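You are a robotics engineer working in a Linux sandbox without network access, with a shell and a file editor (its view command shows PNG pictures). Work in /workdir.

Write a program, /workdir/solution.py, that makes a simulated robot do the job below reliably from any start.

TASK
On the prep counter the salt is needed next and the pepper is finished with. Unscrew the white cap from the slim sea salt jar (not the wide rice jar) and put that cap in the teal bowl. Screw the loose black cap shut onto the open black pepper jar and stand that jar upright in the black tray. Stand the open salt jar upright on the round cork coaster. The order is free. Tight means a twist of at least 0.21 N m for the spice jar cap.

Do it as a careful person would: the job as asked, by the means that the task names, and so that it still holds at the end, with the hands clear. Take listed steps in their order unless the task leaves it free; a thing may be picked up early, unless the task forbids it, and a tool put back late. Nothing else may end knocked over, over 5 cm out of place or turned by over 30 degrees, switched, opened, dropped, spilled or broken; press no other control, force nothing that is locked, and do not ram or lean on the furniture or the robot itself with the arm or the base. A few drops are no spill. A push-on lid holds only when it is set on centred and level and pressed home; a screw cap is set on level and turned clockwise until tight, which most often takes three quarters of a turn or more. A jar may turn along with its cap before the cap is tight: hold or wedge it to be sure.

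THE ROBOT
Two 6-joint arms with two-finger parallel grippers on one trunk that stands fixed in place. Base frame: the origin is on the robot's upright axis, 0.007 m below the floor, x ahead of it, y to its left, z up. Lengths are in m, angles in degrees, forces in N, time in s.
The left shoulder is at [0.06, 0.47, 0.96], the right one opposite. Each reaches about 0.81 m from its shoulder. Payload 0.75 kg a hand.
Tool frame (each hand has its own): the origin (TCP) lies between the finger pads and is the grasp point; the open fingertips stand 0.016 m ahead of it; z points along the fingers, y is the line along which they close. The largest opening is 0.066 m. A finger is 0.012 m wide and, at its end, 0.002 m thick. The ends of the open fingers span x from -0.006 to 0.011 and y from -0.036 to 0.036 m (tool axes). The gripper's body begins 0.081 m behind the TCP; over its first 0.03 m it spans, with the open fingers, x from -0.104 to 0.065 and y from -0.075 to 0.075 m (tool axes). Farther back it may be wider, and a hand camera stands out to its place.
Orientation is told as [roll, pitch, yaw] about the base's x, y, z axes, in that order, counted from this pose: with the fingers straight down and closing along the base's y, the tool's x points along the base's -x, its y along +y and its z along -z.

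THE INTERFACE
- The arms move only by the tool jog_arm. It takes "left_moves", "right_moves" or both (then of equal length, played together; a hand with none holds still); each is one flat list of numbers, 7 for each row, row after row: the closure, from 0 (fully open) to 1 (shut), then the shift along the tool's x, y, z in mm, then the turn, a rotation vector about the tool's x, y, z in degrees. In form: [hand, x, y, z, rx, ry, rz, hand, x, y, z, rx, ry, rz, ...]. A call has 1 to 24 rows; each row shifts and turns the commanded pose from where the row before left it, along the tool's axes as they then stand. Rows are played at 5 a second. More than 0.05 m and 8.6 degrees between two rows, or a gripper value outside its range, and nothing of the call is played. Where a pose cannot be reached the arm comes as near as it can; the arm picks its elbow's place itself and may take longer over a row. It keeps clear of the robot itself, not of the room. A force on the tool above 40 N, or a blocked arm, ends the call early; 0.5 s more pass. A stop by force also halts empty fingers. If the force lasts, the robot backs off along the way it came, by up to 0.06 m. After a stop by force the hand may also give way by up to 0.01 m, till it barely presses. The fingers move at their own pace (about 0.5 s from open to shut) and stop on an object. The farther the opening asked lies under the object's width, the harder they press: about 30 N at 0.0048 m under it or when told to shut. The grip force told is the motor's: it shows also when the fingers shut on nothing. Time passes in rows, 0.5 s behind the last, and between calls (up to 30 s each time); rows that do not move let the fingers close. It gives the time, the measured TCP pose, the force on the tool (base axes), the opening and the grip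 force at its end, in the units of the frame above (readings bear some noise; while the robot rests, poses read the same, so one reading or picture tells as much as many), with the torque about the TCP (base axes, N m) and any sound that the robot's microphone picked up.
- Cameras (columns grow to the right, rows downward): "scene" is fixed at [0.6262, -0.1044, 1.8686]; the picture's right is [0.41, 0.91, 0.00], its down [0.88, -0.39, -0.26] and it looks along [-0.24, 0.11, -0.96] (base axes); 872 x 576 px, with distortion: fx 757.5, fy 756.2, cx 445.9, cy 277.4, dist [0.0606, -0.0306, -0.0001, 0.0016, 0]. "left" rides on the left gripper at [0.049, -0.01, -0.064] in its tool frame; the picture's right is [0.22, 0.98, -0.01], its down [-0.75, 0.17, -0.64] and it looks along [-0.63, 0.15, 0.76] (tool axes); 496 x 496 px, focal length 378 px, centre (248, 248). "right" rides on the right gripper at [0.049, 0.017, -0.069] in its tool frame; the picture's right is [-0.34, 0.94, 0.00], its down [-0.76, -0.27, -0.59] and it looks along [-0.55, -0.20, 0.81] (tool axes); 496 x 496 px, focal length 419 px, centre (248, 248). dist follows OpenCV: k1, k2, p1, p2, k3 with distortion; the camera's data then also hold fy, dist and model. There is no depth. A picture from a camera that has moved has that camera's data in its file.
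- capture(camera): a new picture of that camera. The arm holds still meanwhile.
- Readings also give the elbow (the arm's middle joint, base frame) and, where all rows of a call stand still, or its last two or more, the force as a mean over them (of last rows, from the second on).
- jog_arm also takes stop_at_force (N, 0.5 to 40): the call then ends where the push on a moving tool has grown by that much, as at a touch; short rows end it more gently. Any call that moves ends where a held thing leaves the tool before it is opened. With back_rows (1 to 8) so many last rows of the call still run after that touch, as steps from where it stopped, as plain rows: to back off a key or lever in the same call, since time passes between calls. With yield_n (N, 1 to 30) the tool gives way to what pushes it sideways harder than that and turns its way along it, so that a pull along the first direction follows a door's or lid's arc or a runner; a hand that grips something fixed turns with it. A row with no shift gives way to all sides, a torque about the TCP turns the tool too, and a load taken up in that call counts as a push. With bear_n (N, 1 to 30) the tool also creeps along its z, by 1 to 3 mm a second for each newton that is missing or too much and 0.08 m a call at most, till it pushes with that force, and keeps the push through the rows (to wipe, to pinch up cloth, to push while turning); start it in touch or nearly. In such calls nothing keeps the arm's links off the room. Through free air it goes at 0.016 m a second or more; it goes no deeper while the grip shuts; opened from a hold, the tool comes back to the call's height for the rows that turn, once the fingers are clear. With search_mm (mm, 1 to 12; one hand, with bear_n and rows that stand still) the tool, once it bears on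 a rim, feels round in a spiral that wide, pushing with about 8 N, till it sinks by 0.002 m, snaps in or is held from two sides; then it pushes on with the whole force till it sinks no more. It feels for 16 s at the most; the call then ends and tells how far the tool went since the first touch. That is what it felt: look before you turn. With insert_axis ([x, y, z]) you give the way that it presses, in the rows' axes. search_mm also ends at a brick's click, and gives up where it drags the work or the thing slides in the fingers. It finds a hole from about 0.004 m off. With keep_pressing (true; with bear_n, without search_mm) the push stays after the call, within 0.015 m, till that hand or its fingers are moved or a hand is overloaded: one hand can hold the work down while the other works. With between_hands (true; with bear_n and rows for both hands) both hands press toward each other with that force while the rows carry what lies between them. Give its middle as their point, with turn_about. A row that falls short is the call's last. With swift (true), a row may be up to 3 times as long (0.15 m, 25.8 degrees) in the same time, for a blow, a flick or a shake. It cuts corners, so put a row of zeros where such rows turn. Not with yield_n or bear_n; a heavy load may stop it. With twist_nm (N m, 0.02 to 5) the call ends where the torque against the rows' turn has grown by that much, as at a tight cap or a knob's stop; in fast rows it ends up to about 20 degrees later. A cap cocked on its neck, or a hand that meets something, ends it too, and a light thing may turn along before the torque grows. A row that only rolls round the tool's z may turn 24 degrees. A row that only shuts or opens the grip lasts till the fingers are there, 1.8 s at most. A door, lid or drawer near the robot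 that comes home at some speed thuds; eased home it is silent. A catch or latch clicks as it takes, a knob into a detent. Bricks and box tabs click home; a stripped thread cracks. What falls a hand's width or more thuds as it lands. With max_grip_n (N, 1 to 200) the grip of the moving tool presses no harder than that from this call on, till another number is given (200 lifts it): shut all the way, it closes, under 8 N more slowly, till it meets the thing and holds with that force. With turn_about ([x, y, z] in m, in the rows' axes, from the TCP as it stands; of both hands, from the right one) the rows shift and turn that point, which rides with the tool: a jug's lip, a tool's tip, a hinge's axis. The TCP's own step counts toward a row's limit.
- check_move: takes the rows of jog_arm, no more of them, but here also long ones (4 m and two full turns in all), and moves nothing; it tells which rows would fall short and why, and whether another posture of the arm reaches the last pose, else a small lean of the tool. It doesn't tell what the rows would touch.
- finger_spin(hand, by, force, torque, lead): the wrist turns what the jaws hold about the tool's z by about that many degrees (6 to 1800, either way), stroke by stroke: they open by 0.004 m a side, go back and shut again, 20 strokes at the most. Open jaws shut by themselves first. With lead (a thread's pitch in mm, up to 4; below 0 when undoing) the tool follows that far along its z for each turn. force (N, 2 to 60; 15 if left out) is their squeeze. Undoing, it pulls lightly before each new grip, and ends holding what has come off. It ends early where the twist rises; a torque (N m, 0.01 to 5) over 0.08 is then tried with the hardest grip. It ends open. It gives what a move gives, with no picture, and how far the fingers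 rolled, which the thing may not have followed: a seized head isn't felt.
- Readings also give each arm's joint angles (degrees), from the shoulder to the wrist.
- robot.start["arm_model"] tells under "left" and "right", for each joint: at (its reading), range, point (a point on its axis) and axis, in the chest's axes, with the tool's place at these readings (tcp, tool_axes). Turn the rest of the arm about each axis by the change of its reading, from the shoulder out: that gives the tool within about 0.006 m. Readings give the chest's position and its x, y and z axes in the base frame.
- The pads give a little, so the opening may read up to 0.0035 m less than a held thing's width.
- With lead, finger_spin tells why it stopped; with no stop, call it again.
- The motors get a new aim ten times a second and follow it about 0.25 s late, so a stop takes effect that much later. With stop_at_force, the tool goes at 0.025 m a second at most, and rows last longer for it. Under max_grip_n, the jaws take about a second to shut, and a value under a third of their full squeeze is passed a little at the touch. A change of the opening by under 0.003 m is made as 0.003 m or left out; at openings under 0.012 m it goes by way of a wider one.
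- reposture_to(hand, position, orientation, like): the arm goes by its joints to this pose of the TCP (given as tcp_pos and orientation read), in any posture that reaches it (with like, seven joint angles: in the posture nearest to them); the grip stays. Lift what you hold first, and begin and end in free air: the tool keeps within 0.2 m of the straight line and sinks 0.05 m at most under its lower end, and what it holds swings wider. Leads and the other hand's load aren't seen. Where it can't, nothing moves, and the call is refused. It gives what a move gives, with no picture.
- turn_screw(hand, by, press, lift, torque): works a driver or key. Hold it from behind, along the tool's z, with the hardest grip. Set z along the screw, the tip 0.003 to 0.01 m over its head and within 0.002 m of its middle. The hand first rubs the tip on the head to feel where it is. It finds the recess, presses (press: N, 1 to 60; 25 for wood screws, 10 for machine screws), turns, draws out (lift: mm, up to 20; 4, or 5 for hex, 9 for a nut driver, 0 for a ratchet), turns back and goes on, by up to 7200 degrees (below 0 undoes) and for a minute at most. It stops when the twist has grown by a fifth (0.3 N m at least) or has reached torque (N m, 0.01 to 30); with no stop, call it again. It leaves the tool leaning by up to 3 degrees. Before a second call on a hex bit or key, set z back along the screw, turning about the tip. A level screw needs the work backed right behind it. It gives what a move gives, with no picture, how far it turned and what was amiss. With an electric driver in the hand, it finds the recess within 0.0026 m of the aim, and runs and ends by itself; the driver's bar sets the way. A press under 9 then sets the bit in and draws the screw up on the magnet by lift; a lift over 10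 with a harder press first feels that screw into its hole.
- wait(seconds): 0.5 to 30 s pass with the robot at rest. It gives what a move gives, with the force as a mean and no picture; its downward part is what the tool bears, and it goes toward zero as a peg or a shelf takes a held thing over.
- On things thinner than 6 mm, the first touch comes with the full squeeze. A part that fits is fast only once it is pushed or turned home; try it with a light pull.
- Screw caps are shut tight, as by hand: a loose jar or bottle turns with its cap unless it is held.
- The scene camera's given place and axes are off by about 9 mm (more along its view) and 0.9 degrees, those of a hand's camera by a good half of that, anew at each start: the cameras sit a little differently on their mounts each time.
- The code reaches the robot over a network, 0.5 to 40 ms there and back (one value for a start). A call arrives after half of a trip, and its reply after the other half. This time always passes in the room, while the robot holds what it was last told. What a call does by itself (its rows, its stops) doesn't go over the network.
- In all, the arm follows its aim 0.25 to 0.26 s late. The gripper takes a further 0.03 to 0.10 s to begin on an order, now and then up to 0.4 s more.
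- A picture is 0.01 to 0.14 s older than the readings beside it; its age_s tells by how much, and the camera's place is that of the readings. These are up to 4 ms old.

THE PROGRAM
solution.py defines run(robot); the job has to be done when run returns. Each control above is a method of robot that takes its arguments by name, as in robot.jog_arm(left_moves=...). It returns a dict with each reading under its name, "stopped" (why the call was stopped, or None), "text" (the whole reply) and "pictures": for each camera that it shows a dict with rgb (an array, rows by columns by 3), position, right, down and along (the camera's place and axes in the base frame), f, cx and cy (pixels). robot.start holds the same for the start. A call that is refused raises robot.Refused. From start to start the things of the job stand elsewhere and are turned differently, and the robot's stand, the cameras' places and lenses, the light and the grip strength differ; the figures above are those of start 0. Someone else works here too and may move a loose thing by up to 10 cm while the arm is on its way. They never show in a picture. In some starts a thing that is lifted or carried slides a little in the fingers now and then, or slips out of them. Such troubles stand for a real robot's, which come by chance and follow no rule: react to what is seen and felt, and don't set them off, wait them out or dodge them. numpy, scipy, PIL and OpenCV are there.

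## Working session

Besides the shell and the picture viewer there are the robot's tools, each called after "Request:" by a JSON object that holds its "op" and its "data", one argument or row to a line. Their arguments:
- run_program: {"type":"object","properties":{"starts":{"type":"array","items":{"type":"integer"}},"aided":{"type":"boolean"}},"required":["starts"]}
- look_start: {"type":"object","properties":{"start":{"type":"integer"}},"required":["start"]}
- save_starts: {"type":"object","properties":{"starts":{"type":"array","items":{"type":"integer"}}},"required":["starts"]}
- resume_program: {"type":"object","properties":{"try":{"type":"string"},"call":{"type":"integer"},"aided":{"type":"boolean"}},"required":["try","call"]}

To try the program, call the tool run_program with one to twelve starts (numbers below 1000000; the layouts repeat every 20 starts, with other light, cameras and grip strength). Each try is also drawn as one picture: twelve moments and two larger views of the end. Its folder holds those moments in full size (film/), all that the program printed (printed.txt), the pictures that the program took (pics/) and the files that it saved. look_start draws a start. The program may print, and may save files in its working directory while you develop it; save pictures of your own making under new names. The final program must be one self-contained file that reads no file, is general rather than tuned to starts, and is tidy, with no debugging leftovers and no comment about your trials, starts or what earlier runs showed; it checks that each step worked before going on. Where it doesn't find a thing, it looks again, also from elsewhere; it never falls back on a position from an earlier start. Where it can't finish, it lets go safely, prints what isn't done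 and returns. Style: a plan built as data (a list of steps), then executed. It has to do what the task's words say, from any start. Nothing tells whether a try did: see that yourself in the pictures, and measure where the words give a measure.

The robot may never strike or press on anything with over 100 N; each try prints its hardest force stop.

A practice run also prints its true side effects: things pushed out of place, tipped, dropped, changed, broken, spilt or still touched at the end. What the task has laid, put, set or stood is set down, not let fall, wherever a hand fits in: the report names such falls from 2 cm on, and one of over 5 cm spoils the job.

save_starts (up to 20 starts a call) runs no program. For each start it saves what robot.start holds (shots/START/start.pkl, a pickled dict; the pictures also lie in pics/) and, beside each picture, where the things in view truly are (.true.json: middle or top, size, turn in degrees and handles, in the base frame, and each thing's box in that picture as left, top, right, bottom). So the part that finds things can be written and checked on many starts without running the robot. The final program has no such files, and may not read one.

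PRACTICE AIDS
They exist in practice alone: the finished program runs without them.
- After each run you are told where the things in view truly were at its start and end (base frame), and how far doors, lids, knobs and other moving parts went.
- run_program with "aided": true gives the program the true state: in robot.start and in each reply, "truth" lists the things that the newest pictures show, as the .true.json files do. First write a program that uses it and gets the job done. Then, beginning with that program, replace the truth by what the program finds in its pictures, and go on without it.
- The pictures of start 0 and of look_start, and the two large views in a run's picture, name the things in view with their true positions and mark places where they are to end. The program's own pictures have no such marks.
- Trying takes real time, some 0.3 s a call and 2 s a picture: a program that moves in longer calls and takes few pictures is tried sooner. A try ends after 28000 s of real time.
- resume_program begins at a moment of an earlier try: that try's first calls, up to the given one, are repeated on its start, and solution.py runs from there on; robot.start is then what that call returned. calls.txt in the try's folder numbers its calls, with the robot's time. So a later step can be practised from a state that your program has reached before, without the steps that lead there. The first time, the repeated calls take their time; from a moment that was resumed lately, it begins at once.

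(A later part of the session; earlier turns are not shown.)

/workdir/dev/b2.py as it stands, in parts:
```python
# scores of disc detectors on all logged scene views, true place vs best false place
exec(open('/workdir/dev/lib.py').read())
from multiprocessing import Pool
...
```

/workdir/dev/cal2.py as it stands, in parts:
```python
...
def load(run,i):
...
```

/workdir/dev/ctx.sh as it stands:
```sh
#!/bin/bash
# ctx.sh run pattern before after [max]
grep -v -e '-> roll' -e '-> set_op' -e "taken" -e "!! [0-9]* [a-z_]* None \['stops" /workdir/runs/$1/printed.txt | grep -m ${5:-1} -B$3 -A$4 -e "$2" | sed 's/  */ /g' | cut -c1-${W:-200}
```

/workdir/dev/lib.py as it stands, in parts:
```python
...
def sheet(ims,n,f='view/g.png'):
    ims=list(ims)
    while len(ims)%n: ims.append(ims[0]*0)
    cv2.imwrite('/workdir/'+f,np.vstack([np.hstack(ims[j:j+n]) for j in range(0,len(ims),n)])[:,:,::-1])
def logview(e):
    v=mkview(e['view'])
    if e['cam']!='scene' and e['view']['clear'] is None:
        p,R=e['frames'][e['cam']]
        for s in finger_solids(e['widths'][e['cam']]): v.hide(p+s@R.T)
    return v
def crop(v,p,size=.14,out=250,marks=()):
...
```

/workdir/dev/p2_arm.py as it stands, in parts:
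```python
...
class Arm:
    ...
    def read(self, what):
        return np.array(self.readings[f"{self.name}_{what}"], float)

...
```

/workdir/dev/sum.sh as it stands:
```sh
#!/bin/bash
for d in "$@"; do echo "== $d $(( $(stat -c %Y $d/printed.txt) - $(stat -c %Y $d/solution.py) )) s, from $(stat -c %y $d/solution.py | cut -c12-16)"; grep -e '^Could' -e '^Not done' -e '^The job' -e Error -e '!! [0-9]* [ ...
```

Request:
{"op": "run_program", "data": {
  "starts": [20,22,27,31,32,33,34,35,36,37,38,39],
  "aided": true
}}

```text
start 20: the program ran to its end; ended at 898 s after 827 calls; force stops 0; side effects: none; picture: runs/027_start20/film.png
truly, at the start (base frame, m): spice jar middle [0.51, 0.131, 0.953], turned 100.0 degrees; spice jar cap middle [0.51, 0.131, 0.995], turned 100.0 degrees; bowl middle [0.676, 0.196, 0.934], turned -68.0 degrees; spice jar middle [0.482, -0.186, 0.958], turned -142.0 degrees; takeout tray middle [0.473, 0.259, 0.922], turned 117.0 degrees; coaster middle [0.54, -0.043, 0.91], turned -91.0 degrees; spice jar cap middle [0.416, -0.029, 0.916], turned -142.0 degrees; spice jar cap middle [0.653, 0.095, 1.004], turned -83.0 degrees; spice jar middle [0.653, 0.095, 0.958], turned -83.0 degrees; rice jar lid middle [0.693, 0.009, 1.012], turned -83.0 degrees
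truly, at the end (base frame, m): spice jar middle [0.542, -0.044, 0.96], turned 109.0 degrees; spice jar cap middle [0.691, 0.194, 0.922], turned 137.0 degrees; bowl middle [0.676, 0.196, 0.934], turned -68.0 degrees; spice jar middle [0.473, 0.254, 0.962], turned -101.0 degrees; takeout tray middle [0.473, 0.259, 0.922], turned 117.0 degrees; coaster middle [0.54, -0.043, 0.91], turned -91.0 degrees; spice jar cap middle [0.473, 0.254, 1.008], turned 21.0 degrees; drinking glass middle [0.664, 0.508, 0.959], turned -87.0 degrees; dough ball middle [0.659, 0.39, 0.928], turned -83.0 degrees; side plate middle [0.661, 0.368, 0.918], turned -83.0 degrees; dough ball middle [0.664, 0.345, 0.928], turned -83.0 degrees; kitchen timer minute button middle [0.694, -0.472, 0.928], slid to -0.0 (shut 0.0, open 0.003); kitchen timer second button middle [0.697, -0.499, 0.928], slid to -0.0 (shut 0.0, open 0.003)
truly, parts that move: kitchen timer minute button slides from 0 (shut) to 3 (open) mm: -0 at the start, -0 to -0 on the way, -0 at the end; kitchen timer second button slides from 0 (shut) to 3 (open) mm: -0 at the start, -0 to -0 on the way, -0 at the end

start 22: the program ran to its end; ended at 648 s after 583 calls; force stops 0; side effects: none; picture: runs/027_start22/film.png
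truly, at the start (base frame, m): spice jar middle [0.374, 0.065, 0.95], turned 178.0 degrees; spice jar cap middle [0.374, 0.065, 0.992], turned 178.0 degrees; bowl middle [0.664, 0.147, 0.929], turned -82.0 degrees; spice jar middle [0.529, -0.241, 0.955], turned 166.0 degrees; takeout tray middle [0.38, 0.274, 0.918], turned -47.0 degrees; coaster middle [0.488, -0.052, 0.906], turned 77.0 degrees; spice jar cap middle [0.372, -0.058, 0.912], turned -90.0 degrees; lentil jar lid middle [0.58, -0.139, 1.008], turned -100.0 degrees; lentil jar middle [0.58, -0.139, 0.958], turned -100.0 degrees; spice jar cap middle [0.611, 0.045, 1.001], turned -97.0 degrees; rice jar lid middle [0.63, -0.047, 1.008], turned -97.0 degrees; spice jar middle [0.611, 0.045, 0.955], turned -97.0 degrees; rice jar middle [0.63, -0.047, 0.958], turned -97.0 degrees; banana piece middle [0.604, -0.252, 0.916], turned -97.0 degrees; banana piece middle [0.598, -0.299, 0.916], turned -77.0 degrees
truly, at the end (base frame, m): spice jar middle [0.488, -0.049, 0.956], turned 164.0 degrees; spice jar cap middle [0.675, 0.14, 0.918], turned -160.0 degrees; bowl middle [0.664, 0.147, 0.929], turned -82.0 degrees; spice jar middle [0.382, 0.271, 0.959], turned -144.0 degrees; takeout tray middle [0.38, 0.274, 0.918], turned -47.0 degrees; coaster middle [0.488, -0.052, 0.906], turned 77.0 degrees; spice jar cap middle [0.382, 0.271, 1.005], turned 94.0 degrees; kitchen timer minute button middle [0.522, -0.516, 0.924], slid to -0.0 (shut 0.0, open 0.003); kitchen timer second button middle [0.518, -0.543, 0.924], slid to -0.0 (shut 0.0, open 0.003); kitchen timer start button middle [0.515, -0.57, 0.924], slid to -0.0 (shut 0.0, open 0.003); kitchen timer middle [0.534, -0.545, 0.912], turned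 -97.0 degrees; spoon middle [0.622, -0.47, 0.907], turned -89.0 degrees; banana piece middle [0.598, -0.299, 0.916], turned -77.0 degrees; banana piece middle [0.604, -0.252, 0.916], turned -97.0 degrees; berry tray middle [0.624, -0.278, 0.916], turned -97.0 degrees; drinking glass middle [0.688, 0.449, 0.954], turned -97.0 degrees
truly, parts that move: kitchen timer minute button slides from 0 (shut) to 3 (open) mm: -0 at the start, -0 to -0 on the way, -0 at the end; kitchen timer second button slides from 0 (shut) to 3 (open) mm: -0 at the start, -0 to -0 on the way, -0 at the end; kitchen timer start button slides from 0 (shut) to 3 (open) mm: -0 at the start, -0 to -0 on the way, -0 at the end

start 27: the program ran to its end; ended at 830 s after 781 calls; force stops 0; side effects: pepper jar tipped; pepper jar was dropped, not set down; picture: runs/027_start27/film.png
truly, at the start (base frame, m): spice jar middle [0.506, 0.087, 0.943], turned -162.0 degrees; spice jar cap middle [0.506, 0.087, 0.985], turned -162.0 degrees; bowl middle [0.665, 0.251, 0.923], turned -80.0 degrees; spice jar middle [0.425, -0.136, 0.948], turned -37.0 degrees; takeout tray middle [0.388, 0.278, 0.912], turned -62.0 degrees; coaster middle [0.559, -0.09, 0.9], turned -168.0 degrees; spice jar cap middle [0.409, 0.003, 0.906], turned -65.0 degrees; spice jar cap middle [0.632, 0.148, 0.994], turned -83.0 degrees; lentil jar lid middle [0.685, -0.042, 1.002], turned -83.0 degrees; spice jar middle [0.632, 0.148, 0.948], turned -83.0 degrees; rice jar lid middle [0.673, 0.062, 1.002], turned -83.0 degrees; lentil jar middle [0.685, -0.042, 0.952], turned -83.0 degrees
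truly, at the end (base frame, m): spice jar middle [0.561, -0.088, 0.95], turned 171.0 degrees; spice jar cap middle [0.675, 0.245, 0.912], turned -152.0 degrees; bowl middle [0.665, 0.251, 0.923], turned -80.0 degrees; spice jar middle [0.405, 0.303, 0.924], turned 29.0 degrees; takeout tray middle [0.387, 0.28, 0.912], turned -62.0 degrees; coaster middle [0.559, -0.09, 0.9], turned -168.0 degrees; spice jar cap middle [0.383, 0.343, 0.924], turned -151.0 degrees; drinking glass middle [0.555, 0.55, 0.951], turned -73.0 degrees; dough ball middle [0.657, 0.445, 0.918], turned -92.0 degrees; dough ball middle [0.655, 0.402, 0.918], turned -92.0 degrees; side plate middle [0.656, 0.423, 0.908], turned -92.0 degrees; kitchen timer minute button middle [0.674, -0.419, 0.918], slid to -0.0 (shut 0.0, open 0.003); kitchen timer second button middle [0.677, -0.445, 0.918], slid to -0.0 (shut 0.0, open 0.003); kitchen timer start button middle [0.68, -0.472, 0.918], slid to -0.0 (shut 0.0, open 0.003)
truly, parts that move: kitchen timer start button slides from 0 (shut) to 3 (open) mm: -0 at the start, -0 to -0 on the way, -0 at the end; kitchen timer minute button slides from 0 (shut) to 3 (open) mm: -0 at the start, -0 to -0 on the way, -0 at the end; kitchen timer second button slides from 0 (shut) to 3 (open) mm: -0 at the start, -0 to -0 on the way, -0 at the end

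start 31: the program ran to its end; ended at 726 s after 668 calls; force stops 0; side effects: spice jar cap was let fall 3 cm into its place; picture: runs/027_start31/film.png
truly, at the start (base frame, m): spice jar middle [0.522, 0.098, 0.944], turned 87.0 degrees; spice jar cap middle [0.522, 0.098, 0.986], turned 87.0 degrees; bowl middle [0.702, 0.124, 0.924], turned -111.0 degrees; spice jar middle [0.443, -0.223, 0.949], turned 151.0 degrees; takeout tray middle [0.382, 0.187, 0.913], turned 102.0 degrees; coaster middle [0.536, -0.111, 0.901], turned 29.0 degrees; spice jar cap middle [0.418, -0.079, 0.907], turned -120.0 degrees; spice jar cap middle [0.652, 0.021, 0.995], turned -94.0 degrees; spice jar middle [0.652, 0.021, 0.949], turned -94.0 degrees; rice jar lid middle [0.675, -0.071, 1.003], turned -94.0 degrees
truly, at the end (base frame, m): spice jar middle [0.536, -0.109, 0.951], turned 50.0 degrees; spice jar cap middle [0.711, 0.119, 0.912], turned 89.0 degrees; bowl middle [0.702, 0.124, 0.924], turned -111.0 degrees; spice jar middle [0.383, 0.187, 0.953], turned 178.0 degrees; takeout tray middle [0.382, 0.187, 0.913], turned 102.0 degrees; coaster middle [0.536, -0.11, 0.901], turned 29.0 degrees; spice jar cap middle [0.383, 0.187, 0.999], turned 56.0 degrees; kitchen timer minute button middle [0.586, -0.544, 0.919], slid to -0.0 (shut 0.0, open 0.003); kitchen timer second button middle [0.584, -0.571, 0.919], slid to -0.0 (shut 0.0, open 0.003); kitchen timer start button middle [0.582, -0.598, 0.919], slid to -0.0 (shut 0.0, open 0.003); kitchen timer middle [0.599, -0.572, 0.907], turned -94.0 degrees; banana piece middle [0.632, -0.348, 0.911], turned -55.0 degrees; banana piece middle [0.62, -0.302, 0.911], turned -75.0 degrees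; berry tray middle [0.648, -0.319, 0.91], turned -75.0 degrees
truly, parts that move: kitchen timer minute button slides from 0 (shut) to 3 (open) mm: -0 at the start, -0 to -0 on the way, -0 at the end; kitchen timer second button slides from 0 (shut) to 3 (open) mm: -0 at the start, -0 to -0 on the way, -0 at the end; kitchen timer start button slides from 0 (shut) to 3 (open) mm: -0 at the start, -0 to -0 on the way, -0 at the end

start 32: the program ran to its end; ended at 752 s after 691 calls; force stops 0; side effects: cork coaster was pushed out of place; black dish was pushed out of place; picture: runs/027_start32/film.png
truly, at the start (base frame, m): spice jar middle [0.412, 0.068, 0.947], turned -84.0 degrees; spice jar cap middle [0.412, 0.068, 0.989], turned -84.0 degrees; bowl middle [0.688, 0.18, 0.928], turned -81.0 degrees; spice jar middle [0.477, -0.153, 0.952], turned 10.0 degrees; takeout tray middle [0.517, 0.271, 0.916], turned -121.0 degrees; coaster middle [0.527, 0.041, 0.904], turned -142.0 degrees; spice jar cap middle [0.427, -0.027, 0.91], turned -75.0 degrees; rice jar lid middle [0.65, -0.017, 1.006], turned -103.0 degrees; spice jar cap middle [0.675, 0.078, 0.998], turned -93.0 degrees; rice jar middle [0.65, -0.017, 0.956], turned -103.0 degrees; lentil jar lid middle [0.694, -0.119, 1.006], turned -93.0 degrees; spice jar middle [0.675, 0.078, 0.952], turned -93.0 degrees
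truly, at the end (base frame, m): spice jar middle [0.565, -0.003, 0.954], turned -72.0 degrees; spice jar cap middle [0.701, 0.173, 0.916], turned -88.0 degrees; bowl middle [0.688, 0.18, 0.928], turned -81.0 degrees; spice jar middle [0.556, 0.24, 0.956], turned 49.0 degrees; takeout tray middle [0.556, 0.24, 0.916], turned -131.0 degrees; coaster middle [0.566, -0.005, 0.904], turned -147.0 degrees; spice jar cap middle [0.556, 0.24, 1.002], turned 111.0 degrees; kitchen timer minute button middle [0.619, -0.488, 0.922], slid to -0.0 (shut 0.0, open 0.003); kitchen timer second button middle [0.617, -0.515, 0.922], slid to -0.0 (shut 0.0, open 0.003); kitchen timer start button middle [0.616, -0.542, 0.922], slid to -0.0 (shut 0.0, open 0.003); kitchen timer middle [0.633, -0.516, 0.91], turned -93.0 degrees; drinking glass middle [0.669, 0.492, 0.948], turned -43.0 degrees
truly, parts that move: kitchen timer minute button slides from 0 (shut) to 3 (open) mm: -0 at the start, -0 to -0 on the way, -0 at the end; kitchen timer second button slides from 0 (shut) to 3 (open) mm: -0 at the start, -0 to -0 on the way, -0 at the end; kitchen timer start button slides from 0 (shut) to 3 (open) mm: -0 at the start, -0 to -0 on the way, -0 at the end

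start 33: the program ran to its end; ended at 652 s after 599 calls; force stops 0; side effects: none; picture: runs/027_start33/film.png
truly, at the start (base frame, m): spice jar middle [0.352, 0.092, 0.956], turned -73.0 degrees; spice jar cap middle [0.352, 0.092, 0.998], turned -73.0 degrees; bowl middle [0.613, 0.131, 0.936], turned -81.0 degrees; spice jar middle [0.502, -0.191, 0.961], turned -121.0 degrees; takeout tray middle [0.38, 0.235, 0.924], turned 177.0 degrees; coaster middle [0.499, -0.1, 0.913], turned -1.0 degrees; spice jar cap middle [0.386, -0.15, 0.918], turned -117.0 degrees; spice jar cap middle [0.596, 0.021, 1.007], turned -92.0 degrees; rice jar lid middle [0.623, -0.07, 1.014], turned -92.0 degrees; spice jar middle [0.596, 0.021, 0.961], turned -92.0 degrees; rice jar middle [0.623, -0.07, 0.964], turned -92.0 degrees; lentil jar lid middle [0.661, -0.173, 1.014], turned -76.0 degrees; banana piece middle [0.549, -0.325, 0.922], turned -114.0 degrees; banana piece middle [0.582, -0.29, 0.922], turned -134.0 degrees; spice jar cap middle [0.676, 0.014, 1.007], turned -82.0 degrees; lentil jar middle [0.661, -0.173, 0.964], turned -76.0 degrees
truly, at the end (base frame, m): spice jar middle [0.502, -0.098, 0.963], turned -90.0 degrees; spice jar cap middle [0.623, 0.125, 0.924], turned -73.0 degrees; bowl middle [0.613, 0.131, 0.936], turned -81.0 degrees; spice jar middle [0.383, 0.236, 0.965], turned -78.0 degrees; takeout tray middle [0.38, 0.235, 0.924], turned 177.0 degrees; coaster middle [0.499, -0.1, 0.913], turned -1.0 degrees; spice jar cap middle [0.383, 0.236, 1.011], turned 73.0 degrees; kitchen timer minute button middle [0.556, -0.546, 0.93], slid to -0.0 (shut 0.0, open 0.003); kitchen timer second button middle [0.555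, -0.573, 0.93], slid to -0.0 (shut 0.0, open 0.003); kitchen timer start button middle [0.555, -0.6, 0.93], slid to -0.0 (shut 0.0, open 0.003); drinking glass middle [0.595, 0.422, 0.957], turned -69.0 degrees; banana piece middle [0.549, -0.325, 0.922], turned -114.0 degrees; kitchen timer middle [0.571, -0.574, 0.918], turned -92.0 degrees; mango piece middle [0.582, -0.356, 0.923], turned -74.0 degrees; berry tray middle [0.582, -0.323, 0.922], turned -134.0 degrees; banana piece middle [0.582, -0.29, 0.922], turned -134.0 degrees
truly, parts that move: kitchen timer minute button slides from 0 (shut) to 3 (open) mm: -0 at the start, -0 to -0 on the way, -0 at the end; kitchen timer second button slides from 0 (shut) to 3 (open) mm: -0 at the start, -0 to -0 on the way, -0 at the end; kitchen timer start button slides from 0 (shut) to 3 (open) mm: -0 at the start, -0 to -0 on the way, -0 at the end; probe thermometer button slides from 0 (shut) to 3 (open) mm: -0 at the start, -0 to -0 on the way, -0 at the end

start 34: the program ran to its end; ended at 686 s after 616 calls; force stops 0; side effects: spice jar cap was let fall 2 cm into its place; picture: runs/027_start34/film.png
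truly, at the start (base frame, m): spice jar middle [0.365, -0.021, 0.945], turned 150.0 degrees; spice jar cap middle [0.365, -0.021, 0.987], turned 150.0 degrees; bowl middle [0.642, 0.087, 0.924], turned -82.0 degrees; spice jar middle [0.439, -0.308, 0.95], turned -175.0 degrees; takeout tray middle [0.423, 0.11, 0.913], turned -124.0 degrees; coaster middle [0.455, -0.097, 0.902], turned 0.0 degrees; spice jar cap middle [0.395, -0.189, 0.907], turned -71.0 degrees; lentil jar lid middle [0.603, -0.21, 1.003], turned -95.0 degrees; rice jar lid middle [0.612, -0.106, 1.003], turned -95.0 degrees; lentil jar middle [0.603, -0.21, 0.953], turned -95.0 degrees; spice jar cap middle [0.589, -0.014, 0.996], turned -95.0 degrees; rice jar middle [0.612, -0.106, 0.953], turned -95.0 degrees; spice jar middle [0.589, -0.014, 0.95], turned -95.0 degrees; banana piece middle [0.597, -0.312, 0.911], turned -93.0 degrees; banana piece middle [0.595, -0.36, 0.911], turned -73.0 degrees; drinking glass middle [0.639, 0.392, 0.946], turned -113.0 degrees
truly, at the end (base frame, m): spice jar middle [0.456, -0.095, 0.952], turned 136.0 degrees; spice jar cap middle [0.648, 0.083, 0.913], turned 158.0 degrees; bowl middle [0.642, 0.087, 0.924], turned -82.0 degrees; spice jar middle [0.424, 0.11, 0.954], turned -129.0 degrees; takeout tray middle [0.423, 0.11, 0.913], turned -124.0 degrees; coaster middle [0.455, -0.097, 0.902], turned 0.0 degrees; kitchen timer minute button middle [0.517, -0.577, 0.919], slid to -0.0 (shut 0.0, open 0.003); kitchen timer second button middle [0.515, -0.604, 0.919], slid to -0.0 (shut 0.0, open 0.003); kitchen timer start button middle [0.513, -0.631, 0.919], slid to -0.0 (shut 0.0, open 0.003); kitchen timer middle [0.531, -0.606, 0.907],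 turned -95.0 degrees; banana piece middle [0.595, -0.36, 0.911], turned -73.0 degrees; drinking glass middle [0.639, 0.392, 0.946], turned -113.0 degrees; spice jar cap middle [0.424, 0.11, 1.0], turned 113.0 degrees; banana piece middle [0.597, -0.312, 0.911], turned -93.0 degrees; lime half middle [0.639, 0.533, 0.922], turned -95.0 degrees; spoon middle [0.616, -0.529, 0.902], turned -87.0 degrees
truly, parts that move: kitchen timer minute button slides from 0 (shut) to 3 (open) mm: -0 at the start, -0 to -0 on the way, -0 at the end; kitchen timer second button slides from 0 (shut) to 3 (open) mm: -0 at the start, -0 to -0 on the way, -0 at the end; kitchen timer start button slides from 0 (shut) to 3 (open) mm: -0 at the start, -0 to -0 on the way, -0 at the end

start 35: the program ran to its end; ended at 660 s after 591 calls; force stops 0; side effects: spice jar cap was let fall 3 cm into its place; picture: runs/027_start35/film.png
truly, at the start (base frame, m): spice jar middle [0.432, -0.024, 0.939], turned -136.0 degrees; spice jar cap middle [0.432, -0.024, 0.981], turned -136.0 degrees; bowl middle [0.712, 0.132, 0.919], turned -20.0 degrees; spice jar middle [0.427, -0.183, 0.944], turned 54.0 degrees; takeout tray middle [0.484, 0.303, 0.907], turned -151.0 degrees; coaster middle [0.529, -0.068, 0.896], turned 77.0 degrees; spice jar cap middle [0.37, -0.114, 0.901], turned -96.0 degrees; spice jar cap middle [0.624, 0.04, 0.99], turned -95.0 degrees; lentil jar lid middle [0.639, -0.157, 0.997], turned -95.0 degrees; spice jar middle [0.624, 0.04, 0.944], turned -95.0 degrees; rice jar lid middle [0.657, -0.054, 0.997], turned -78.0 degrees; lentil jar middle [0.639, -0.157, 0.947], turned -95.0 degrees
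truly, at the end (base frame, m): spice jar middle [0.532, -0.069, 0.945], turned -133.0 degrees; spice jar cap middle [0.722, 0.128, 0.907], turned -124.0 degrees; bowl middle [0.712, 0.132, 0.919], turned -20.0 degrees; spice jar middle [0.486, 0.303, 0.948], turned 82.0 degrees; takeout tray middle [0.484, 0.303, 0.907], turned -151.0 degrees; coaster middle [0.529, -0.068, 0.896], turned 77.0 degrees; spice jar cap middle [0.486, 0.303, 0.994], turned 92.0 degrees; kitchen timer minute button middle [0.555, -0.525, 0.913], slid to -0.0 (shut 0.0, open 0.003); kitchen timer second button middle [0.553, -0.552, 0.913], slid to -0.0 (shut 0.0, open 0.003); kitchen timer start button middle [0.55, -0.578, 0.913], slid to -0.0 (shut 0.0, open 0.003); kitchen timer middle [0.568, -0.553, 0.901], turned -95.0 degrees; banana piece middle [0.624, -0.305, 0.905], turned -75.0 degrees; drinking glass middle [0.687, 0.446, 0.945], turned -95.0 degrees; lime half middle [0.672, 0.588, 0.917], turned -95.0 degrees; spoon middle [0.672, -0.46, 0.896], turned -79.0 degrees
truly, parts that move: kitchen timer minute button slides from 0 (shut) to 3 (open) mm: -0 at the start, -0 to -0 on the way, -0 at the end; kitchen timer second button slides from 0 (shut) to 3 (open) mm: -0 at the start, -0 to -0 on the way, -0 at the end; kitchen timer start button slides from 0 (shut) to 3 (open) mm: -0 at the start, -0 to -0 on the way, -0 at the end; probe thermometer button slides from 0 (shut) to 3 (open) mm: -0 at the start, -0 to -0 on the way, -0 at the end

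start 36: the program ran to its end; ended at 896 s after 765 calls; force stops 0; side effects: none; picture: runs/027_start36/film.png
truly, at the start (base frame, m): spice jar middle [0.525, -0.085, 0.946], turned -62.0 degrees; spice jar cap middle [0.525, -0.085, 0.988], turned -62.0 degrees; bowl middle [0.611, 0.087, 0.927], turned -88.0 degrees; spice jar middle [0.474, -0.303, 0.951], turned -12.0 degrees; takeout tray middle [0.384, 0.21, 0.915], turned 27.0 degrees; coaster middle [0.368, -0.079, 0.903], turned 92.0 degrees; spice jar cap middle [0.32, -0.165, 0.909], turned -126.0 degrees; spice jar cap middle [0.591, -0.027, 0.997], turned -89.0 degrees; lentil jar lid middle [0.625, -0.221, 1.005], turned -89.0 degrees; rice jar lid middle [0.623, -0.116, 1.005], turned -89.0 degrees; spice jar middle [0.591, -0.027, 0.951], turned -89.0 degrees; lentil jar middle [0.625, -0.221, 0.955], turned -89.0 degrees; rice jar middle [0.623, -0.116, 0.955], turned -89.0 degrees; spice jar cap middle [0.671, -0.03, 0.997], turned -79.0 degrees; banana piece middle [0.638, -0.322, 0.912], turned -89.0 degrees; spice jar middle [0.671, -0.03, 0.951], turned -79.0 degrees
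truly, at the end (base frame, m): spice jar middle [0.37, -0.077, 0.953], turned -47.0 degrees; spice jar cap middle [0.621, 0.079, 0.915], turned -40.0 degrees; bowl middle [0.611, 0.087, 0.927], turned -88.0 degrees; spice jar middle [0.388, 0.207, 0.955], turned 44.0 degrees; takeout tray middle [0.384, 0.21, 0.915], turned 27.0 degrees; coaster middle [0.368, -0.079, 0.903], turned 92.0 degrees; spice jar cap middle [0.388, 0.207, 1.001], turned -119.0 degrees; lime half middle [0.58, 0.525, 0.925], turned -89.0 degrees; kitchen timer minute button middle [0.579, -0.595, 0.921], slid to -0.0 (shut 0.0, open 0.003); orange half middle [0.583, 0.609, 0.93], turned -89.0 degrees; kitchen timer second button middle [0.579, -0.622, 0.921], slid to -0.0 (shut 0.0, open 0.003); kitchen timer start button middle [0.58, -0.649, 0.921], slid to -0.0 (shut 0.0, open 0.003); drinking glass middle [0.64, 0.392, 0.948], turned -103.0 degrees; kitchen timer middle [0.595, -0.622, 0.909], turned -89.0 degrees; chopping board middle [0.625, 0.554, 0.906], turned -89.0 degrees; grapefruit half middle [0.661, 0.513, 0.934], turned -89.0 degrees
truly, parts that move: kitchen timer minute button slides from 0 (shut) to 3 (open) mm: -0 at the start, -0 to -0 on the way, -0 at the end; kitchen timer second button slides from 0 (shut) to 3 (open) mm: -0 at the start, -0 to -0 on the way, -0 at the end; kitchen timer start button slides from 0 (shut) to 3 (open) mm: -0 at the start, -0 to -0 on the way, -0 at the end; probe thermometer button slides from 0 (shut) to 3 (open) mm: -0 at the start, -0 to -0 on the way, -0 at the end; kitchen scale tare button slides from 0 (shut) to 2 (open) mm: -0 at the start, -0 to -0 on the way, -0 at the end

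start 37: the program ran to its end; ended at 699 s after 643 calls; force stops 0; side effects: spice jar cap was let fall 3 cm into its place; picture: runs/027_start37/film.png
truly, at the start (base frame, m): spice jar middle [0.433, 0.129, 0.956], turned 67.0 degrees; spice jar cap middle [0.433, 0.129, 0.998], turned 67.0 degrees; bowl middle [0.676, 0.13, 0.937], turned -84.0 degrees; spice jar middle [0.469, -0.249, 0.961], turned -22.0 degrees; takeout tray middle [0.383, 0.267, 0.925], turned -99.0 degrees; coaster middle [0.501, -0.099, 0.913], turned 125.0 degrees; spice jar cap middle [0.365, -0.096, 0.919], turned -53.0 degrees; spice jar cap middle [0.625, 0.032, 1.008], turned -95.0 degrees; spice jar middle [0.625, 0.032, 0.961], turned -95.0 degrees; lentil jar lid middle [0.637, -0.165, 1.015], turned -95.0 degrees; rice jar lid middle [0.646, -0.06, 1.015], turned -95.0 degrees; lentil jar middle [0.637, -0.165, 0.965], turned -95.0 degrees; dough ball middle [0.644, 0.318, 0.931], turned -67.0 degrees; dough ball middle [0.662, 0.277, 0.931], turned -67.0 degrees; rice jar middle [0.646, -0.06, 0.965], turned -95.0 degrees; side plate middle [0.653, 0.298, 0.922], turned -67.0 degrees
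truly, at the end (base frame, m): spice jar middle [0.502, -0.099, 0.963], turned 54.0 degrees; spice jar cap middle [0.683, 0.124, 0.925], turned 69.0 degrees; bowl middle [0.676, 0.13, 0.937], turned -84.0 degrees; spice jar middle [0.467, 0.24, 0.965], turned 32.0 degrees; takeout tray middle [0.463, 0.238, 0.925], turned -98.0 degrees; coaster middle [0.501, -0.099, 0.913], turned 125.0 degrees; spice jar cap middle [0.467, 0.24, 1.012], turned 108.0 degrees; kitchen timer minute button middle [0.549, -0.531, 0.931], slid to -0.0 (shut 0.0, open 0.003); kitchen timer second button middle [0.547, -0.558, 0.931], slid to -0.0 (shut 0.0, open 0.003); kitchen timer start button middle [0.544, -0.585, 0.931], slid to -0.0 (shut 0.0, open 0.003); kitchen timer middle [0.563, -0.56, 0.919], turned -95.0 degrees; spoon middle [0.648, -0.483, 0.914], turned -87.0 degrees; drinking glass middle [0.691, 0.438, 0.961], turned -95.0 degrees; banana piece middle [0.651, -0.332, 0.923], turned -66.0 degrees; dough ball middle [0.663, 0.318, 0.931], turned -37.0 degrees; banana piece middle [0.647, -0.284, 0.923], turned -86.0 degrees
truly, parts that move: kitchen timer minute button slides from 0 (shut) to 3 (open) mm: -0 at the start, -0 to -0 on the way, -0 at the end; kitchen timer second button slides from 0 (shut) to 3 (open) mm: -0 at the start, -0 to -0 on the way, -0 at the end; kitchen timer start button slides from 0 (shut) to 3 (open) mm: -0 at the start, -0 to -0 on the way, -0 at the end

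start 38: the program ran to its end; ended at 772 s after 702 calls; force stops 0; side effects: spice jar cap was let fall 3 cm into its place; picture: runs/027_start38/film.png
truly, at the start (base frame, m): spice jar middle [0.381, -0.059, 0.945], turned -87.0 degrees; spice jar cap middle [0.381, -0.059, 0.987], turned -87.0 degrees; bowl middle [0.639, 0.043, 0.925], turned -100.0 degrees; spice jar middle [0.378, -0.347, 0.95], turned 14.0 degrees; takeout tray middle [0.396, 0.212, 0.913], turned 57.0 degrees; coaster middle [0.472, -0.151, 0.902], turned -100.0 degrees; spice jar cap middle [0.382, -0.251, 0.907], turned -67.0 degrees; spice jar cap middle [0.602, -0.07, 0.996], turned -94.0 degrees; rice jar lid middle [0.626, -0.162, 1.003], turned -94.0 degrees; spice jar middle [0.602, -0.07, 0.95], turned -94.0 degrees; banana piece middle [0.561, -0.384, 0.912], turned -58.0 degrees; rice jar middle [0.626, -0.162, 0.954], turned -94.0 degrees; lentil jar lid middle [0.664, -0.262, 1.003], turned -94.0 degrees; mango piece middle [0.6, -0.36, 0.913], turned -18.0 degrees; berry tray middle [0.593, -0.392, 0.911], turned -58.0 degrees; banana piece middle [0.586, -0.425, 0.912], turned -38.0 degrees
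truly, at the end (base frame, m): spice jar middle [0.476, -0.148, 0.952], turned -92.0 degrees; spice jar cap middle [0.647, 0.034, 0.913], turned -31.0 degrees; bowl middle [0.639, 0.043, 0.925], turned -100.0 degrees; spice jar middle [0.452, 0.24, 0.954], turned 70.0 degrees; takeout tray middle [0.453, 0.242, 0.913], turned 58.0 degrees; coaster middle [0.472, -0.151, 0.902], turned -100.0 degrees; spice jar cap middle [0.452, 0.24, 1.0], turned 108.0 degrees; banana piece middle [0.561, -0.384, 0.912], turned -58.0 degrees; kitchen timer minute button middle [0.538, -0.635, 0.919], slid to -0.0 (shut 0.0, open 0.003); banana piece middle [0.586, -0.425, 0.912], turned -38.0 degrees; kitchen timer second button middle [0.536, -0.662, 0.919], slid to -0.0 (shut 0.0, open 0.003); berry tray middle [0.593, -0.392, 0.911], turned -58.0 degrees; kitchen timer start button middle [0.534, -0.689, 0.919], slid to -0.0 (shut 0.0, open 0.003); mango piece middle [0.6, -0.36, 0.913], turned -18.0 degrees; kitchen timer middle [0.552, -0.663, 0.907], turned -94.0 degrees; mango piece middle [0.625, -0.4, 0.913], turned 2.0 degrees
truly, parts that move: kitchen timer minute button slides from 0 (shut) to 3 (open) mm: -0 at the start, -0 to -0 on the way, -0 at the end; kitchen timer second button slides from 0 (shut) to 3 (open) mm: -0 at the start, -0 to -0 on the way, -0 at the end; kitchen timer start button slides from 0 (shut) to 3 (open) mm: -0 at the start, -0 to -0 on the way, -0 at the end

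start 39: the program ran to its end; ended at 721 s after 650 calls; force stops 0; side effects: none; picture: runs/027_start39/film.png
truly, at the start (base frame, m): spice jar middle [0.375, -0.033, 0.947], turned -79.0 degrees; spice jar cap middle [0.375, -0.033, 0.989], turned -79.0 degrees; bowl middle [0.588, 0.107, 0.928], turned -90.0 degrees; spice jar middle [0.493, -0.316, 0.952], turned 5.0 degrees; takeout tray middle [0.34, 0.104, 0.916], turned -160.0 degrees; coaster middle [0.516, -0.171, 0.904], turned 26.0 degrees; spice jar cap middle [0.341, -0.193, 0.91], turned -57.0 degrees; lime half middle [0.554, 0.546, 0.926], turned -86.0 degrees; drinking glass middle [0.612, 0.413, 0.954], turned -65.0 degrees; orange half middle [0.552, 0.641, 0.931], turned -86.0 degrees; grapefruit half middle [0.635, 0.535, 0.932], turned -86.0 degrees; chopping board middle [0.597, 0.58, 0.907], turned -86.0 degrees; orange half middle [0.633, 0.641, 0.931], turned -86.0 degrees; lentil jar lid middle [0.633, -0.194, 1.006], turned -86.0 degrees; dough ball middle [0.652, 0.283, 0.921], turned -69.0 degrees; spice jar cap middle [0.59, -0.001, 0.998], turned -86.0 degrees
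truly, at the end (base frame, m): spice jar middle [0.516, -0.169, 0.954], turned -99.0 degrees; spice jar cap middle [0.598, 0.099, 0.916], turned -68.0 degrees; bowl middle [0.588, 0.107, 0.928], turned -90.0 degrees; spice jar middle [0.34, 0.108, 0.956], turned 59.0 degrees; takeout tray middle [0.34, 0.104, 0.916], turned -160.0 degrees; coaster middle [0.516, -0.171, 0.904], turned 26.0 degrees; kitchen timer minute button middle [0.604, -0.57, 0.922], slid to -0.0 (shut 0.0, open 0.003); spice jar cap middle [0.34, 0.108, 1.002], turned 138.0 degrees; kitchen timer second button middle [0.606, -0.597, 0.922], slid to -0.0 (shut 0.0, open 0.003); kitchen timer start button middle [0.608, -0.624, 0.922], slid to -0.0 (shut 0.0, open 0.003); kitchen timer middle [0.622, -0.596, 0.91], turned -86.0 degrees; banana piece middle [0.652, -0.361, 0.914], turned -60.0 degrees; banana piece middle [0.643, -0.314, 0.914], turned -80.0 degrees; lentil jar lid middle [0.633, -0.194, 1.006], turned -86.0 degrees
truly, parts that move: kitchen timer minute button slides from 0 (shut) to 3 (open) mm: -0 at the start, -0 to -0 on the way, -0 at the end; probe thermometer button slides from 0 (shut) to 3 (open) mm: -0 at the start, -0 to -0 on the way, -0 at the end; kitchen timer second button slides from 0 (shut) to 3 (open) mm: -0 at the start, -0 to -0 on the way, -0 at the end; kitchen timer start button slides from 0 (shut) to 3 (open) mm: -0 at the start, -0 to -0 on the way, -0 at the end
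```

```bash
cd /workdir
dev/sum.sh runs/027_* | sed 's/runs.027_//'; for d in runs/027_*; do echo -n "${d: -2}: "; grep '^slide' $d/printed.txt | awk '{printf "%s ",$2}' | sed 's/0\.0 /. /g'; echo; done
```

```text
== start20 2349 s, from 23:40
Could not unscrew the white cap from the salt jar: the salt jar has slid in the fingers.
Could not unscrew the white cap from the salt jar: the salt jar has slid in the fingers.
Could not unscrew the white cap from the salt jar: the salt jar has slid in the fingers.
The job is done.
== start22 1508 s, from 23:43
The job is done.
== start27 2324 s, from 23:42
Could not stand the pepper jar in the tray: the shut pepper jar has slid in the fingers.
Could not stand the pepper jar in the tray: the shut pepper jar has slid in the fingers.
  !! 658 jog_arm stopped in row 6 (left hand): the held thing left the tool; the commanded pose is now the measured one ['stopped in row 6 (left hand): the held thing lef
Could not stand the pepper jar in the tray: the left arm fell short: stopped in row 6 (left hand): the held thing left the tool; the commanded pose is now the measured on
Could not stand the pepper jar in the tray: the shut pepper jar is nowhere to be seen.
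Could not stand the pepper jar in the tray: the shut pepper jar is not where it was.
Could not stand the pepper jar in the tray: the shut pepper jar is not where it was.
Could not stand the pepper jar in the tray: the shut pepper jar is nowhere to be seen.
Not done: stand the pepper jar in the tray.
== start31 1935 s, from 23:43
The job is done.
== start32 2028 s, from 23:43
Could not put the white cap in the bowl: the tray is not where it was.
Could not stand the open salt jar on the coaster: the coaster is not where it was.
Could not set the black cap on the pepper jar: the pepper jar has slid in the fingers.
The job is done.
== start33 1501 s, from 23:42
The job is done.
== start34 1841 s, from 23:42
The job is done.
== start35 1672 s, from 23:41
The job is done.
== start36 2533 s, from 23:42
Could not set the black cap on the pepper jar: the pepper jar has slid in the fingers.
Could not set the black cap on the pepper jar: the tray is not where it was.
Could not set the black cap on the pepper jar: the tray is not where it was.
Could not set the black cap on the pepper jar: the tray is not where it was.
Could not screw the black cap tight: there is no shut pepper jar.
Could not stand the pepper jar in the tray: there is no shut pepper jar.
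Could not set the black cap on the pepper jar: the tray is not where it was.
The job is done.
== start37 1699 s, from 23:43
Could not stand the open salt jar on the coaster: the tray is not where it was.
The job is done.
== start38 2132 s, from 23:41
Could not unscrew the white cap from the salt jar: the tray is not where it was.
Could not stand the pepper jar in the tray: the shut pepper jar has slid in the fingers.
The job is done.
== start39 1927 s, from 23:41
The job is done.
20: . 17.0 . . 23.5 . . . 0.5 22.0 . . . . . . . . 0.5 . . . . . . . . . . . . 
22: . . . . . . . . . . . . . . . . . . . . . 
27: . . 0.5 0.5 0.5 . . . . . . . . . . . . . . . 18.0 . . 30.5 . . . . 
31: . . . . . . . . . . . . . . 0.5 . . . . . . . . . . . 
32: . . 0.5 . 0.5 0.5 0.5 0.5 0.5 1.0 . 0.5 . . 0.5 . 0.5 15.5 . . . . . . . . . . . 
33: . . . . 0.5 . . . 0.5 1.0 0.5 0.5 . . . . . . . . . . . 
34: . . . . . . . . . . . . . . . . . . 0.5 . . . . . . . 
35: . . . . . . . 4.0 3.5 4.0 4.0 3.5 . 0.5 0.5 0.5 0.5 0.5 0.5 0.5 0.5 1.0 0.5 0.5 0.5 
36: . . 0.5 . . . . . . . . . . . . 0.5 0.5 . . . 0.5 . 7.0 . . . 3.0 . . . . . . . 
37: . . . . . . 0.5 . . . . . . . . . . . . . . . . . . . 
38: . . 0.5 0.5 . . . 0.5 . . . . . . . . . . . . 7.0 . . . . . . . . . . . . . 
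39: . . . . . 0.5 0.5 . . 0.5 . . 0.5 0.5 0.5 0.5 . . 0.5 . 0.5 0.5 0.5 1.0 
```

```bash
cd /workdir && cat > dev/track.py <<'E'
# track.py run : true places of job things whenever they change
import pickle,sys,numpy as np
L=pickle.load(open(sys.argv[1]+'/log.pkl','rb')); last={}; lo=int(sys.argv[2]) if len(sys.argv)>2 else 0; hi=int(sys.argv[3]) if len(sys.argv)>3 else 999
N=['salt','wcap','bowl','pepper','tray','coaster','bcap']
for i,e in enumerate(L):
    if e['cam']!='scene' or not lo<=i<=hi: continue
    o=[]
    for n,t in zip(N,e['truth']):
        c=np.r_[np.array(t['centre'])*1000,t['tilt']]
        if n not in last or abs(c-last[n]).max()>2.5: o.append(f"{n} {c[:3].round().astype(int)}"+(f" tilt{t['tilt']}" if t['tilt'] else '')); last[n]=c
    if o: print(i,e['tag'],'; '.join(o))
E
python dev/track.py runs/027_start32 0 45; W=140 dev/ctx.sh 027_start32 'Could not put' 16 0 1 | grep -v survey
```

```text
0 #70 salt [412  68 947]; wcap [412  68 989]; bowl [688 180 928]; pepper [ 477 -153  952]; tray [517 271 916]; coaster [527  41 904]; bcap [669 492 948]
2 #75 bcap [427 -27 910]
6 #94 salt [420 152 971] tilt1; wcap [ 420  153 1012] tilt1
7 #115 salt [420 150 947]; wcap [420 150 989]; bcap [669 492 948]
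8 #119 bcap [427 -27 910]
12 #220 wcap [ 484  174 1040] tilt17
13 #223 wcap [549 192 979] tilt19; bcap [675  78 998]
14 #227 wcap [586 140 936] tilt24; tray [571 227 949] tilt42; bcap [675  78 952]
15 #231 wcap [639 132 993] tilt35; tray [556 240 916]; bcap [675  78 998]
16 #234 wcap [688 178 993] tilt40
17 #258 salt [417 148 947]; wcap [701 173 916]; bcap [669 492 948]
19 #263 bcap [427 -27 910]
23 #281 salt [469  96 948] tilt4
26 #286 salt [526  45 949] tilt9; coaster [566  -4 904]
30 #294 salt [491  47 949] tilt6
31 #303 salt [486  51 947]; bcap [669 492 948]
33 #308 bcap [427 -27 910]
37 #327 salt [527  25 977] tilt1
40 #332 salt [562  -5 975]; bcap [652 -19 956]
41 #356 salt [565  -3 954]; bcap [669 492 948]
43 #361 bcap [427 -27 910]
44 #378 bcap [ 405 -101  935] tilt1
45 #381 bcap [ 406 -177  937] tilt1
 #216 t240 left.glide P([ 419.6 149.4 1022.8] 88/-122/0)
 err [ 0.6 -0.2 5. ] [-0.6 -0.6 0.1] F [ 16.4 -12.3 4.9] T [ 0.06 0.2 -0.01] w 37.400000000000006 
 -> lifts_off True
#217 t241 .carry left P([684.3 180.3 946.9] 54/0/0) bowl
 #217 t241 left.glide P([ 419.6 149.4 1046.9] 84/-122/0)
 err [-1.1 1.8 2.3] [0.4 0.4 0.1] F [ 3.7 -3.2 -3.3] T [ 0.02 0.2 -0.01] w 37.400000000000006 
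 #218 t243 left.glide P([ 483.3 178.2 1046.9] 73/-91/0)
 err [-0.3 -1.6 1.8] [ 0.2 0.1 -0.4] F [ 16.6 -12.4 6. ] T [0.11 0.33 0.02] w 37.400000000000006 
 view 12 scene
 #220 t246 left.glide P([483.3 178.2 986.3] 79/-91/0)
 err [0.9 0.3 3. ] [-0.2 -0.2 0.1] F [-4.4 2.4 1.8] T [-0.09 0.1 0.05] w 36.7 
 #221 t248 left.glide P([548.5 194.7 986.3] 71/-61/0)
 err [-0.9 -0.7 2. ] [0.2 0.2 0.1] F [-17.3 8.4 -3.6] T [0.24 0.28 0.02] w 36.7 
 view 13 scene
Could not put the white cap in the bowl: the tray is not where it was.
```

```bash
cd /workdir && W=330 dev/ctx.sh 027_start32 'view 13 scene' 0 14 1; cat > dev/v.py <<'E'
# v.py run x y size idx... : scene crops round a point (hand views whole)
exec(open('/workdir/dev/lib.py').read())
L=pickle.load(open(f'/workdir/runs/{sys.argv[1]}/log.pkl','rb')); x,y,s=map(float,sys.argv[2:5]); ims=[]; I=sys.argv[5:]; n=400 if len(I)<7 else 300
for i in I:
    e=L[int(i)]; v=logview(e); v.clear[:]=1
    im=crop(v,np.array([x,y,e['counter']+.03]),s,n) if e['cam']=='scene' else cv2.resize(v.rgb,(n,n),interpolation=cv2.INTER_AREA)
    cv2.putText(im,i,(2,14),0,.5,(255,255,0),1); ims.append(im)
sheet(ims,min(len(I),1200//n))
E
python dev/v.py 027_start32 .52 .2 .45 12 13 14 15 23 26
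```

```text
 view 13 scene
 survey black cap [427. -29.] s0.83 e[ 0.4 -1.8]; pepper jar [ 478. -156.] s0.88 e[ 0.7 -3.3]; coaster [528. 40.] s1.00 e[ 0.5 -1.3]; bowl [689. 178.] s1.00 e[ 0.8 -1.8]; tray [632. 273.] s0.78 e[115.2 1.9]; open salt jar [420. 149.] s0.97 e[1.1 1.1]; white cap [553. 191.] s1.00 e[ 3.9 -1. ] TILT19 MOVED [tray]
Could not put the white cap in the bowl: the tray is not where it was.
#223 t250 .recover 
 #223 t250 left.set_opening 0
 err [-0.7 -0.5 1.9] [0.2 0.2 0.2] F [-11.8 6. -0.7] T [0.22 0.29 0.05] w 36.7 
#224 t252 .carry left P([684.3 180.3 946.9] 54/0/0) bowl
 #224 t252 left.glide P([548.5 194.7 937.7] 71/-61/0)
 err [ 5.5 -2.8 15.8] [-1.1 -1.7 -0. ] F [13.3 -8.4 16.7] T [0.28 0.4 0. ] w 36.7 
 #225 t255 left.glide P([588.3 138.2 937.7] 65/-41/0)
 err [-3.4 3.8 7.5] [0.8 1.1 0.1] F [-18.1 12.4 0.3] T [-0.16 -0.2 0.05] w 36.7 
 view 14 scene
 survey black cap [427. -28.] s0.84 e[ 0.5 -1.3]; pepper jar [ 478. -156.] s0.88 e[ 0.7 -3.3]; coaster [527. 39.] s1.00 e[ 0.4 -1.5]; bowl [689. 178.] s1.00 e[ 0.8 -1.8]; tray [632. 273.] s0.69 e[61.2 45.9] TILT42; open salt jar [420. 149.] s0.96 e[2.1 1.1]; white cap [591. 138.] s1.00 e[ 5.2 -2. ] TILT24 
 #227 t256 left.glide P([588.3 138.2 995.3] 63/-41/0)
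 err [-2.9 0.1 -5.2] [ 0.8 1. -0.2] F [ 6.3 -2.3 -5.7] T [-0.05 -0.06 -0.04] w 36.7 
```

View /workdir/view/g.png

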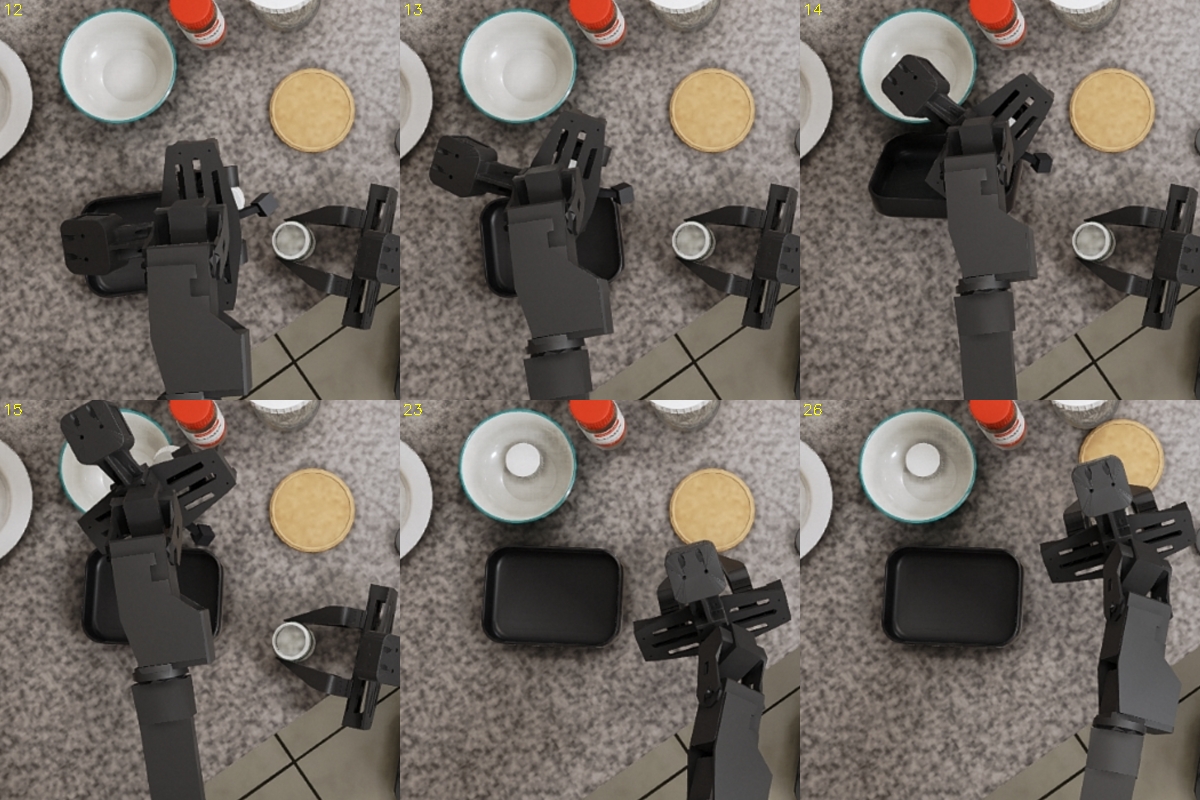

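```bash
cd /workdir && W=130 dev/ctx.sh 027_start32 'view 20 right' 4 24 1 | grep -v survey; sed -i 's/; v.clear\[:\]=1/\n    if not __import__("os").environ.get("M"): v.clear[:]=1/' dev/v.py; M=1 python dev/v.py 027_start32 .56 .22 .4 12 13 14 20 21 25
```

```text
(no output)
```

View /workdir/view/g.png

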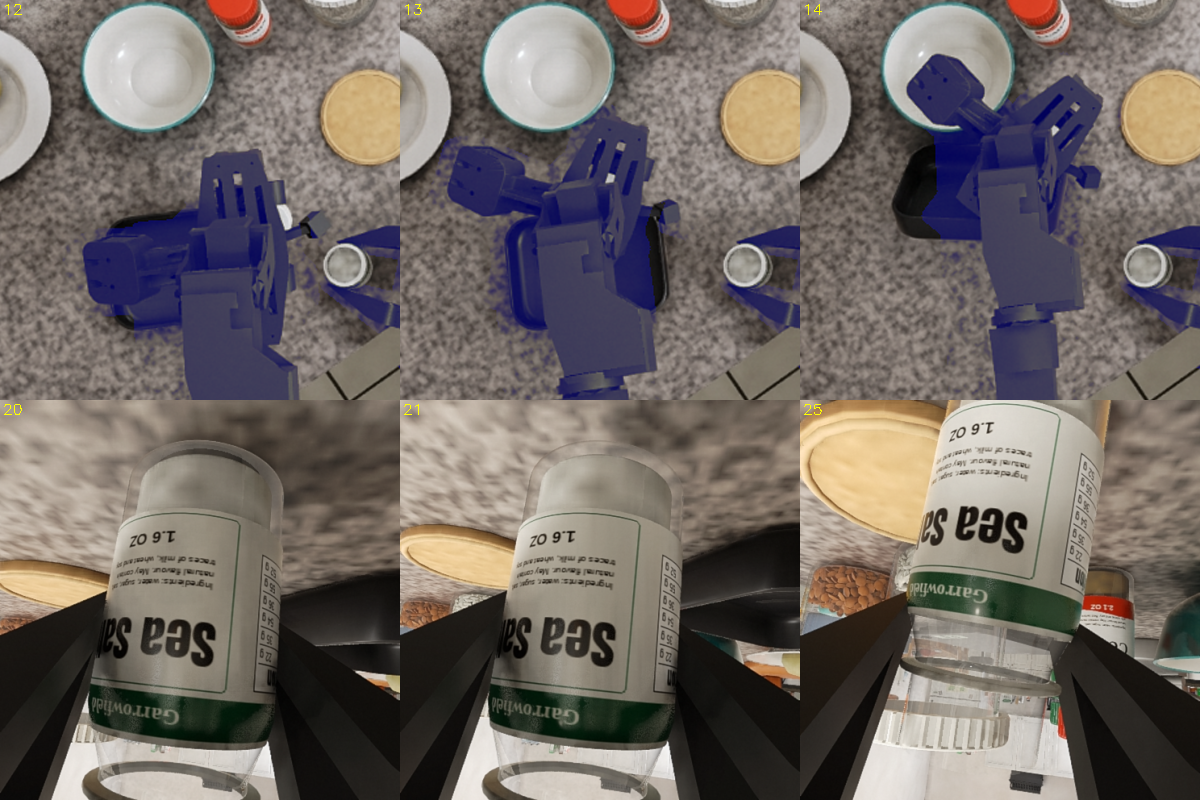

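```bash
cd /workdir && W=130 dev/ctx.sh 027_start32 'view 20 left' 3 24 1 | grep -v survey
```

```text
 err [ 0.7 -0.6 0. ] [-0. 0.1 -0.1] F [ 0.7 -1.9 5.6] T [0.26 0.1 0.27] w 65.8 
 #274 t313 left.set_opening 0
 err [ 0.8 -0.2 -0.3] [-0. 0. -0.] F [-1.1 1.2 3.7] T [-0.06 -0.08 -0.1 ] w 40.300000000000004 
 view 20 left
slide 0.0
#276 t314 .set_down left P([528.4 39.6 956.2] 45/0/20) coaster
 #276 t314 .carry left P([528.4 39.6 956.2] 45/0/20) coaster
 #276 t314 left.glide P([418.1 147.4 974.2] 45/0/20)
 err [-1.1 1.3 -2.3] [0.1 0.3 0.1] F [ 1.5 -1. -10. ] T [-0.24 -0.11 -0.2 ] w 40.300000000000004 
 view 21 left
slide 0.5
 #278 t316 left.glide P([473.3 93.5 974.2] 45/0/20)
 err [-1. -0.7 0.6] [ 0. 0. -0.1] F [-10.5 11.3 -1.3] T [-0.2 -0.16 -0.18] w 39.5 
 view 22 left
slide 0.5
 view 23 scene
 #281 t319 left.glide P([473.3 93.5 974.2] 45/0/20)
 err [-0.9 -0.6 0.6] [ 0. 0. -0.1] F [-9.4 8.1 -1.9] T [ 0.02 -0.04 0.02] w 39.5 
 view 24 left
slide 0.5
 #283 t320 left.glide P([528.4 39.6 974.2] 45/0/20)
 err [1.5 1.5 0.9] [ 0.3 -0. 0.4] F [-14.7 15.5 -1. ] T [-0.1 -0.17 -0.16] w 39.5 
 view 25 left
slide 0.5
 view 26 scene
Could not stand the open salt jar on the coaster: the coaster is not where it was.
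```

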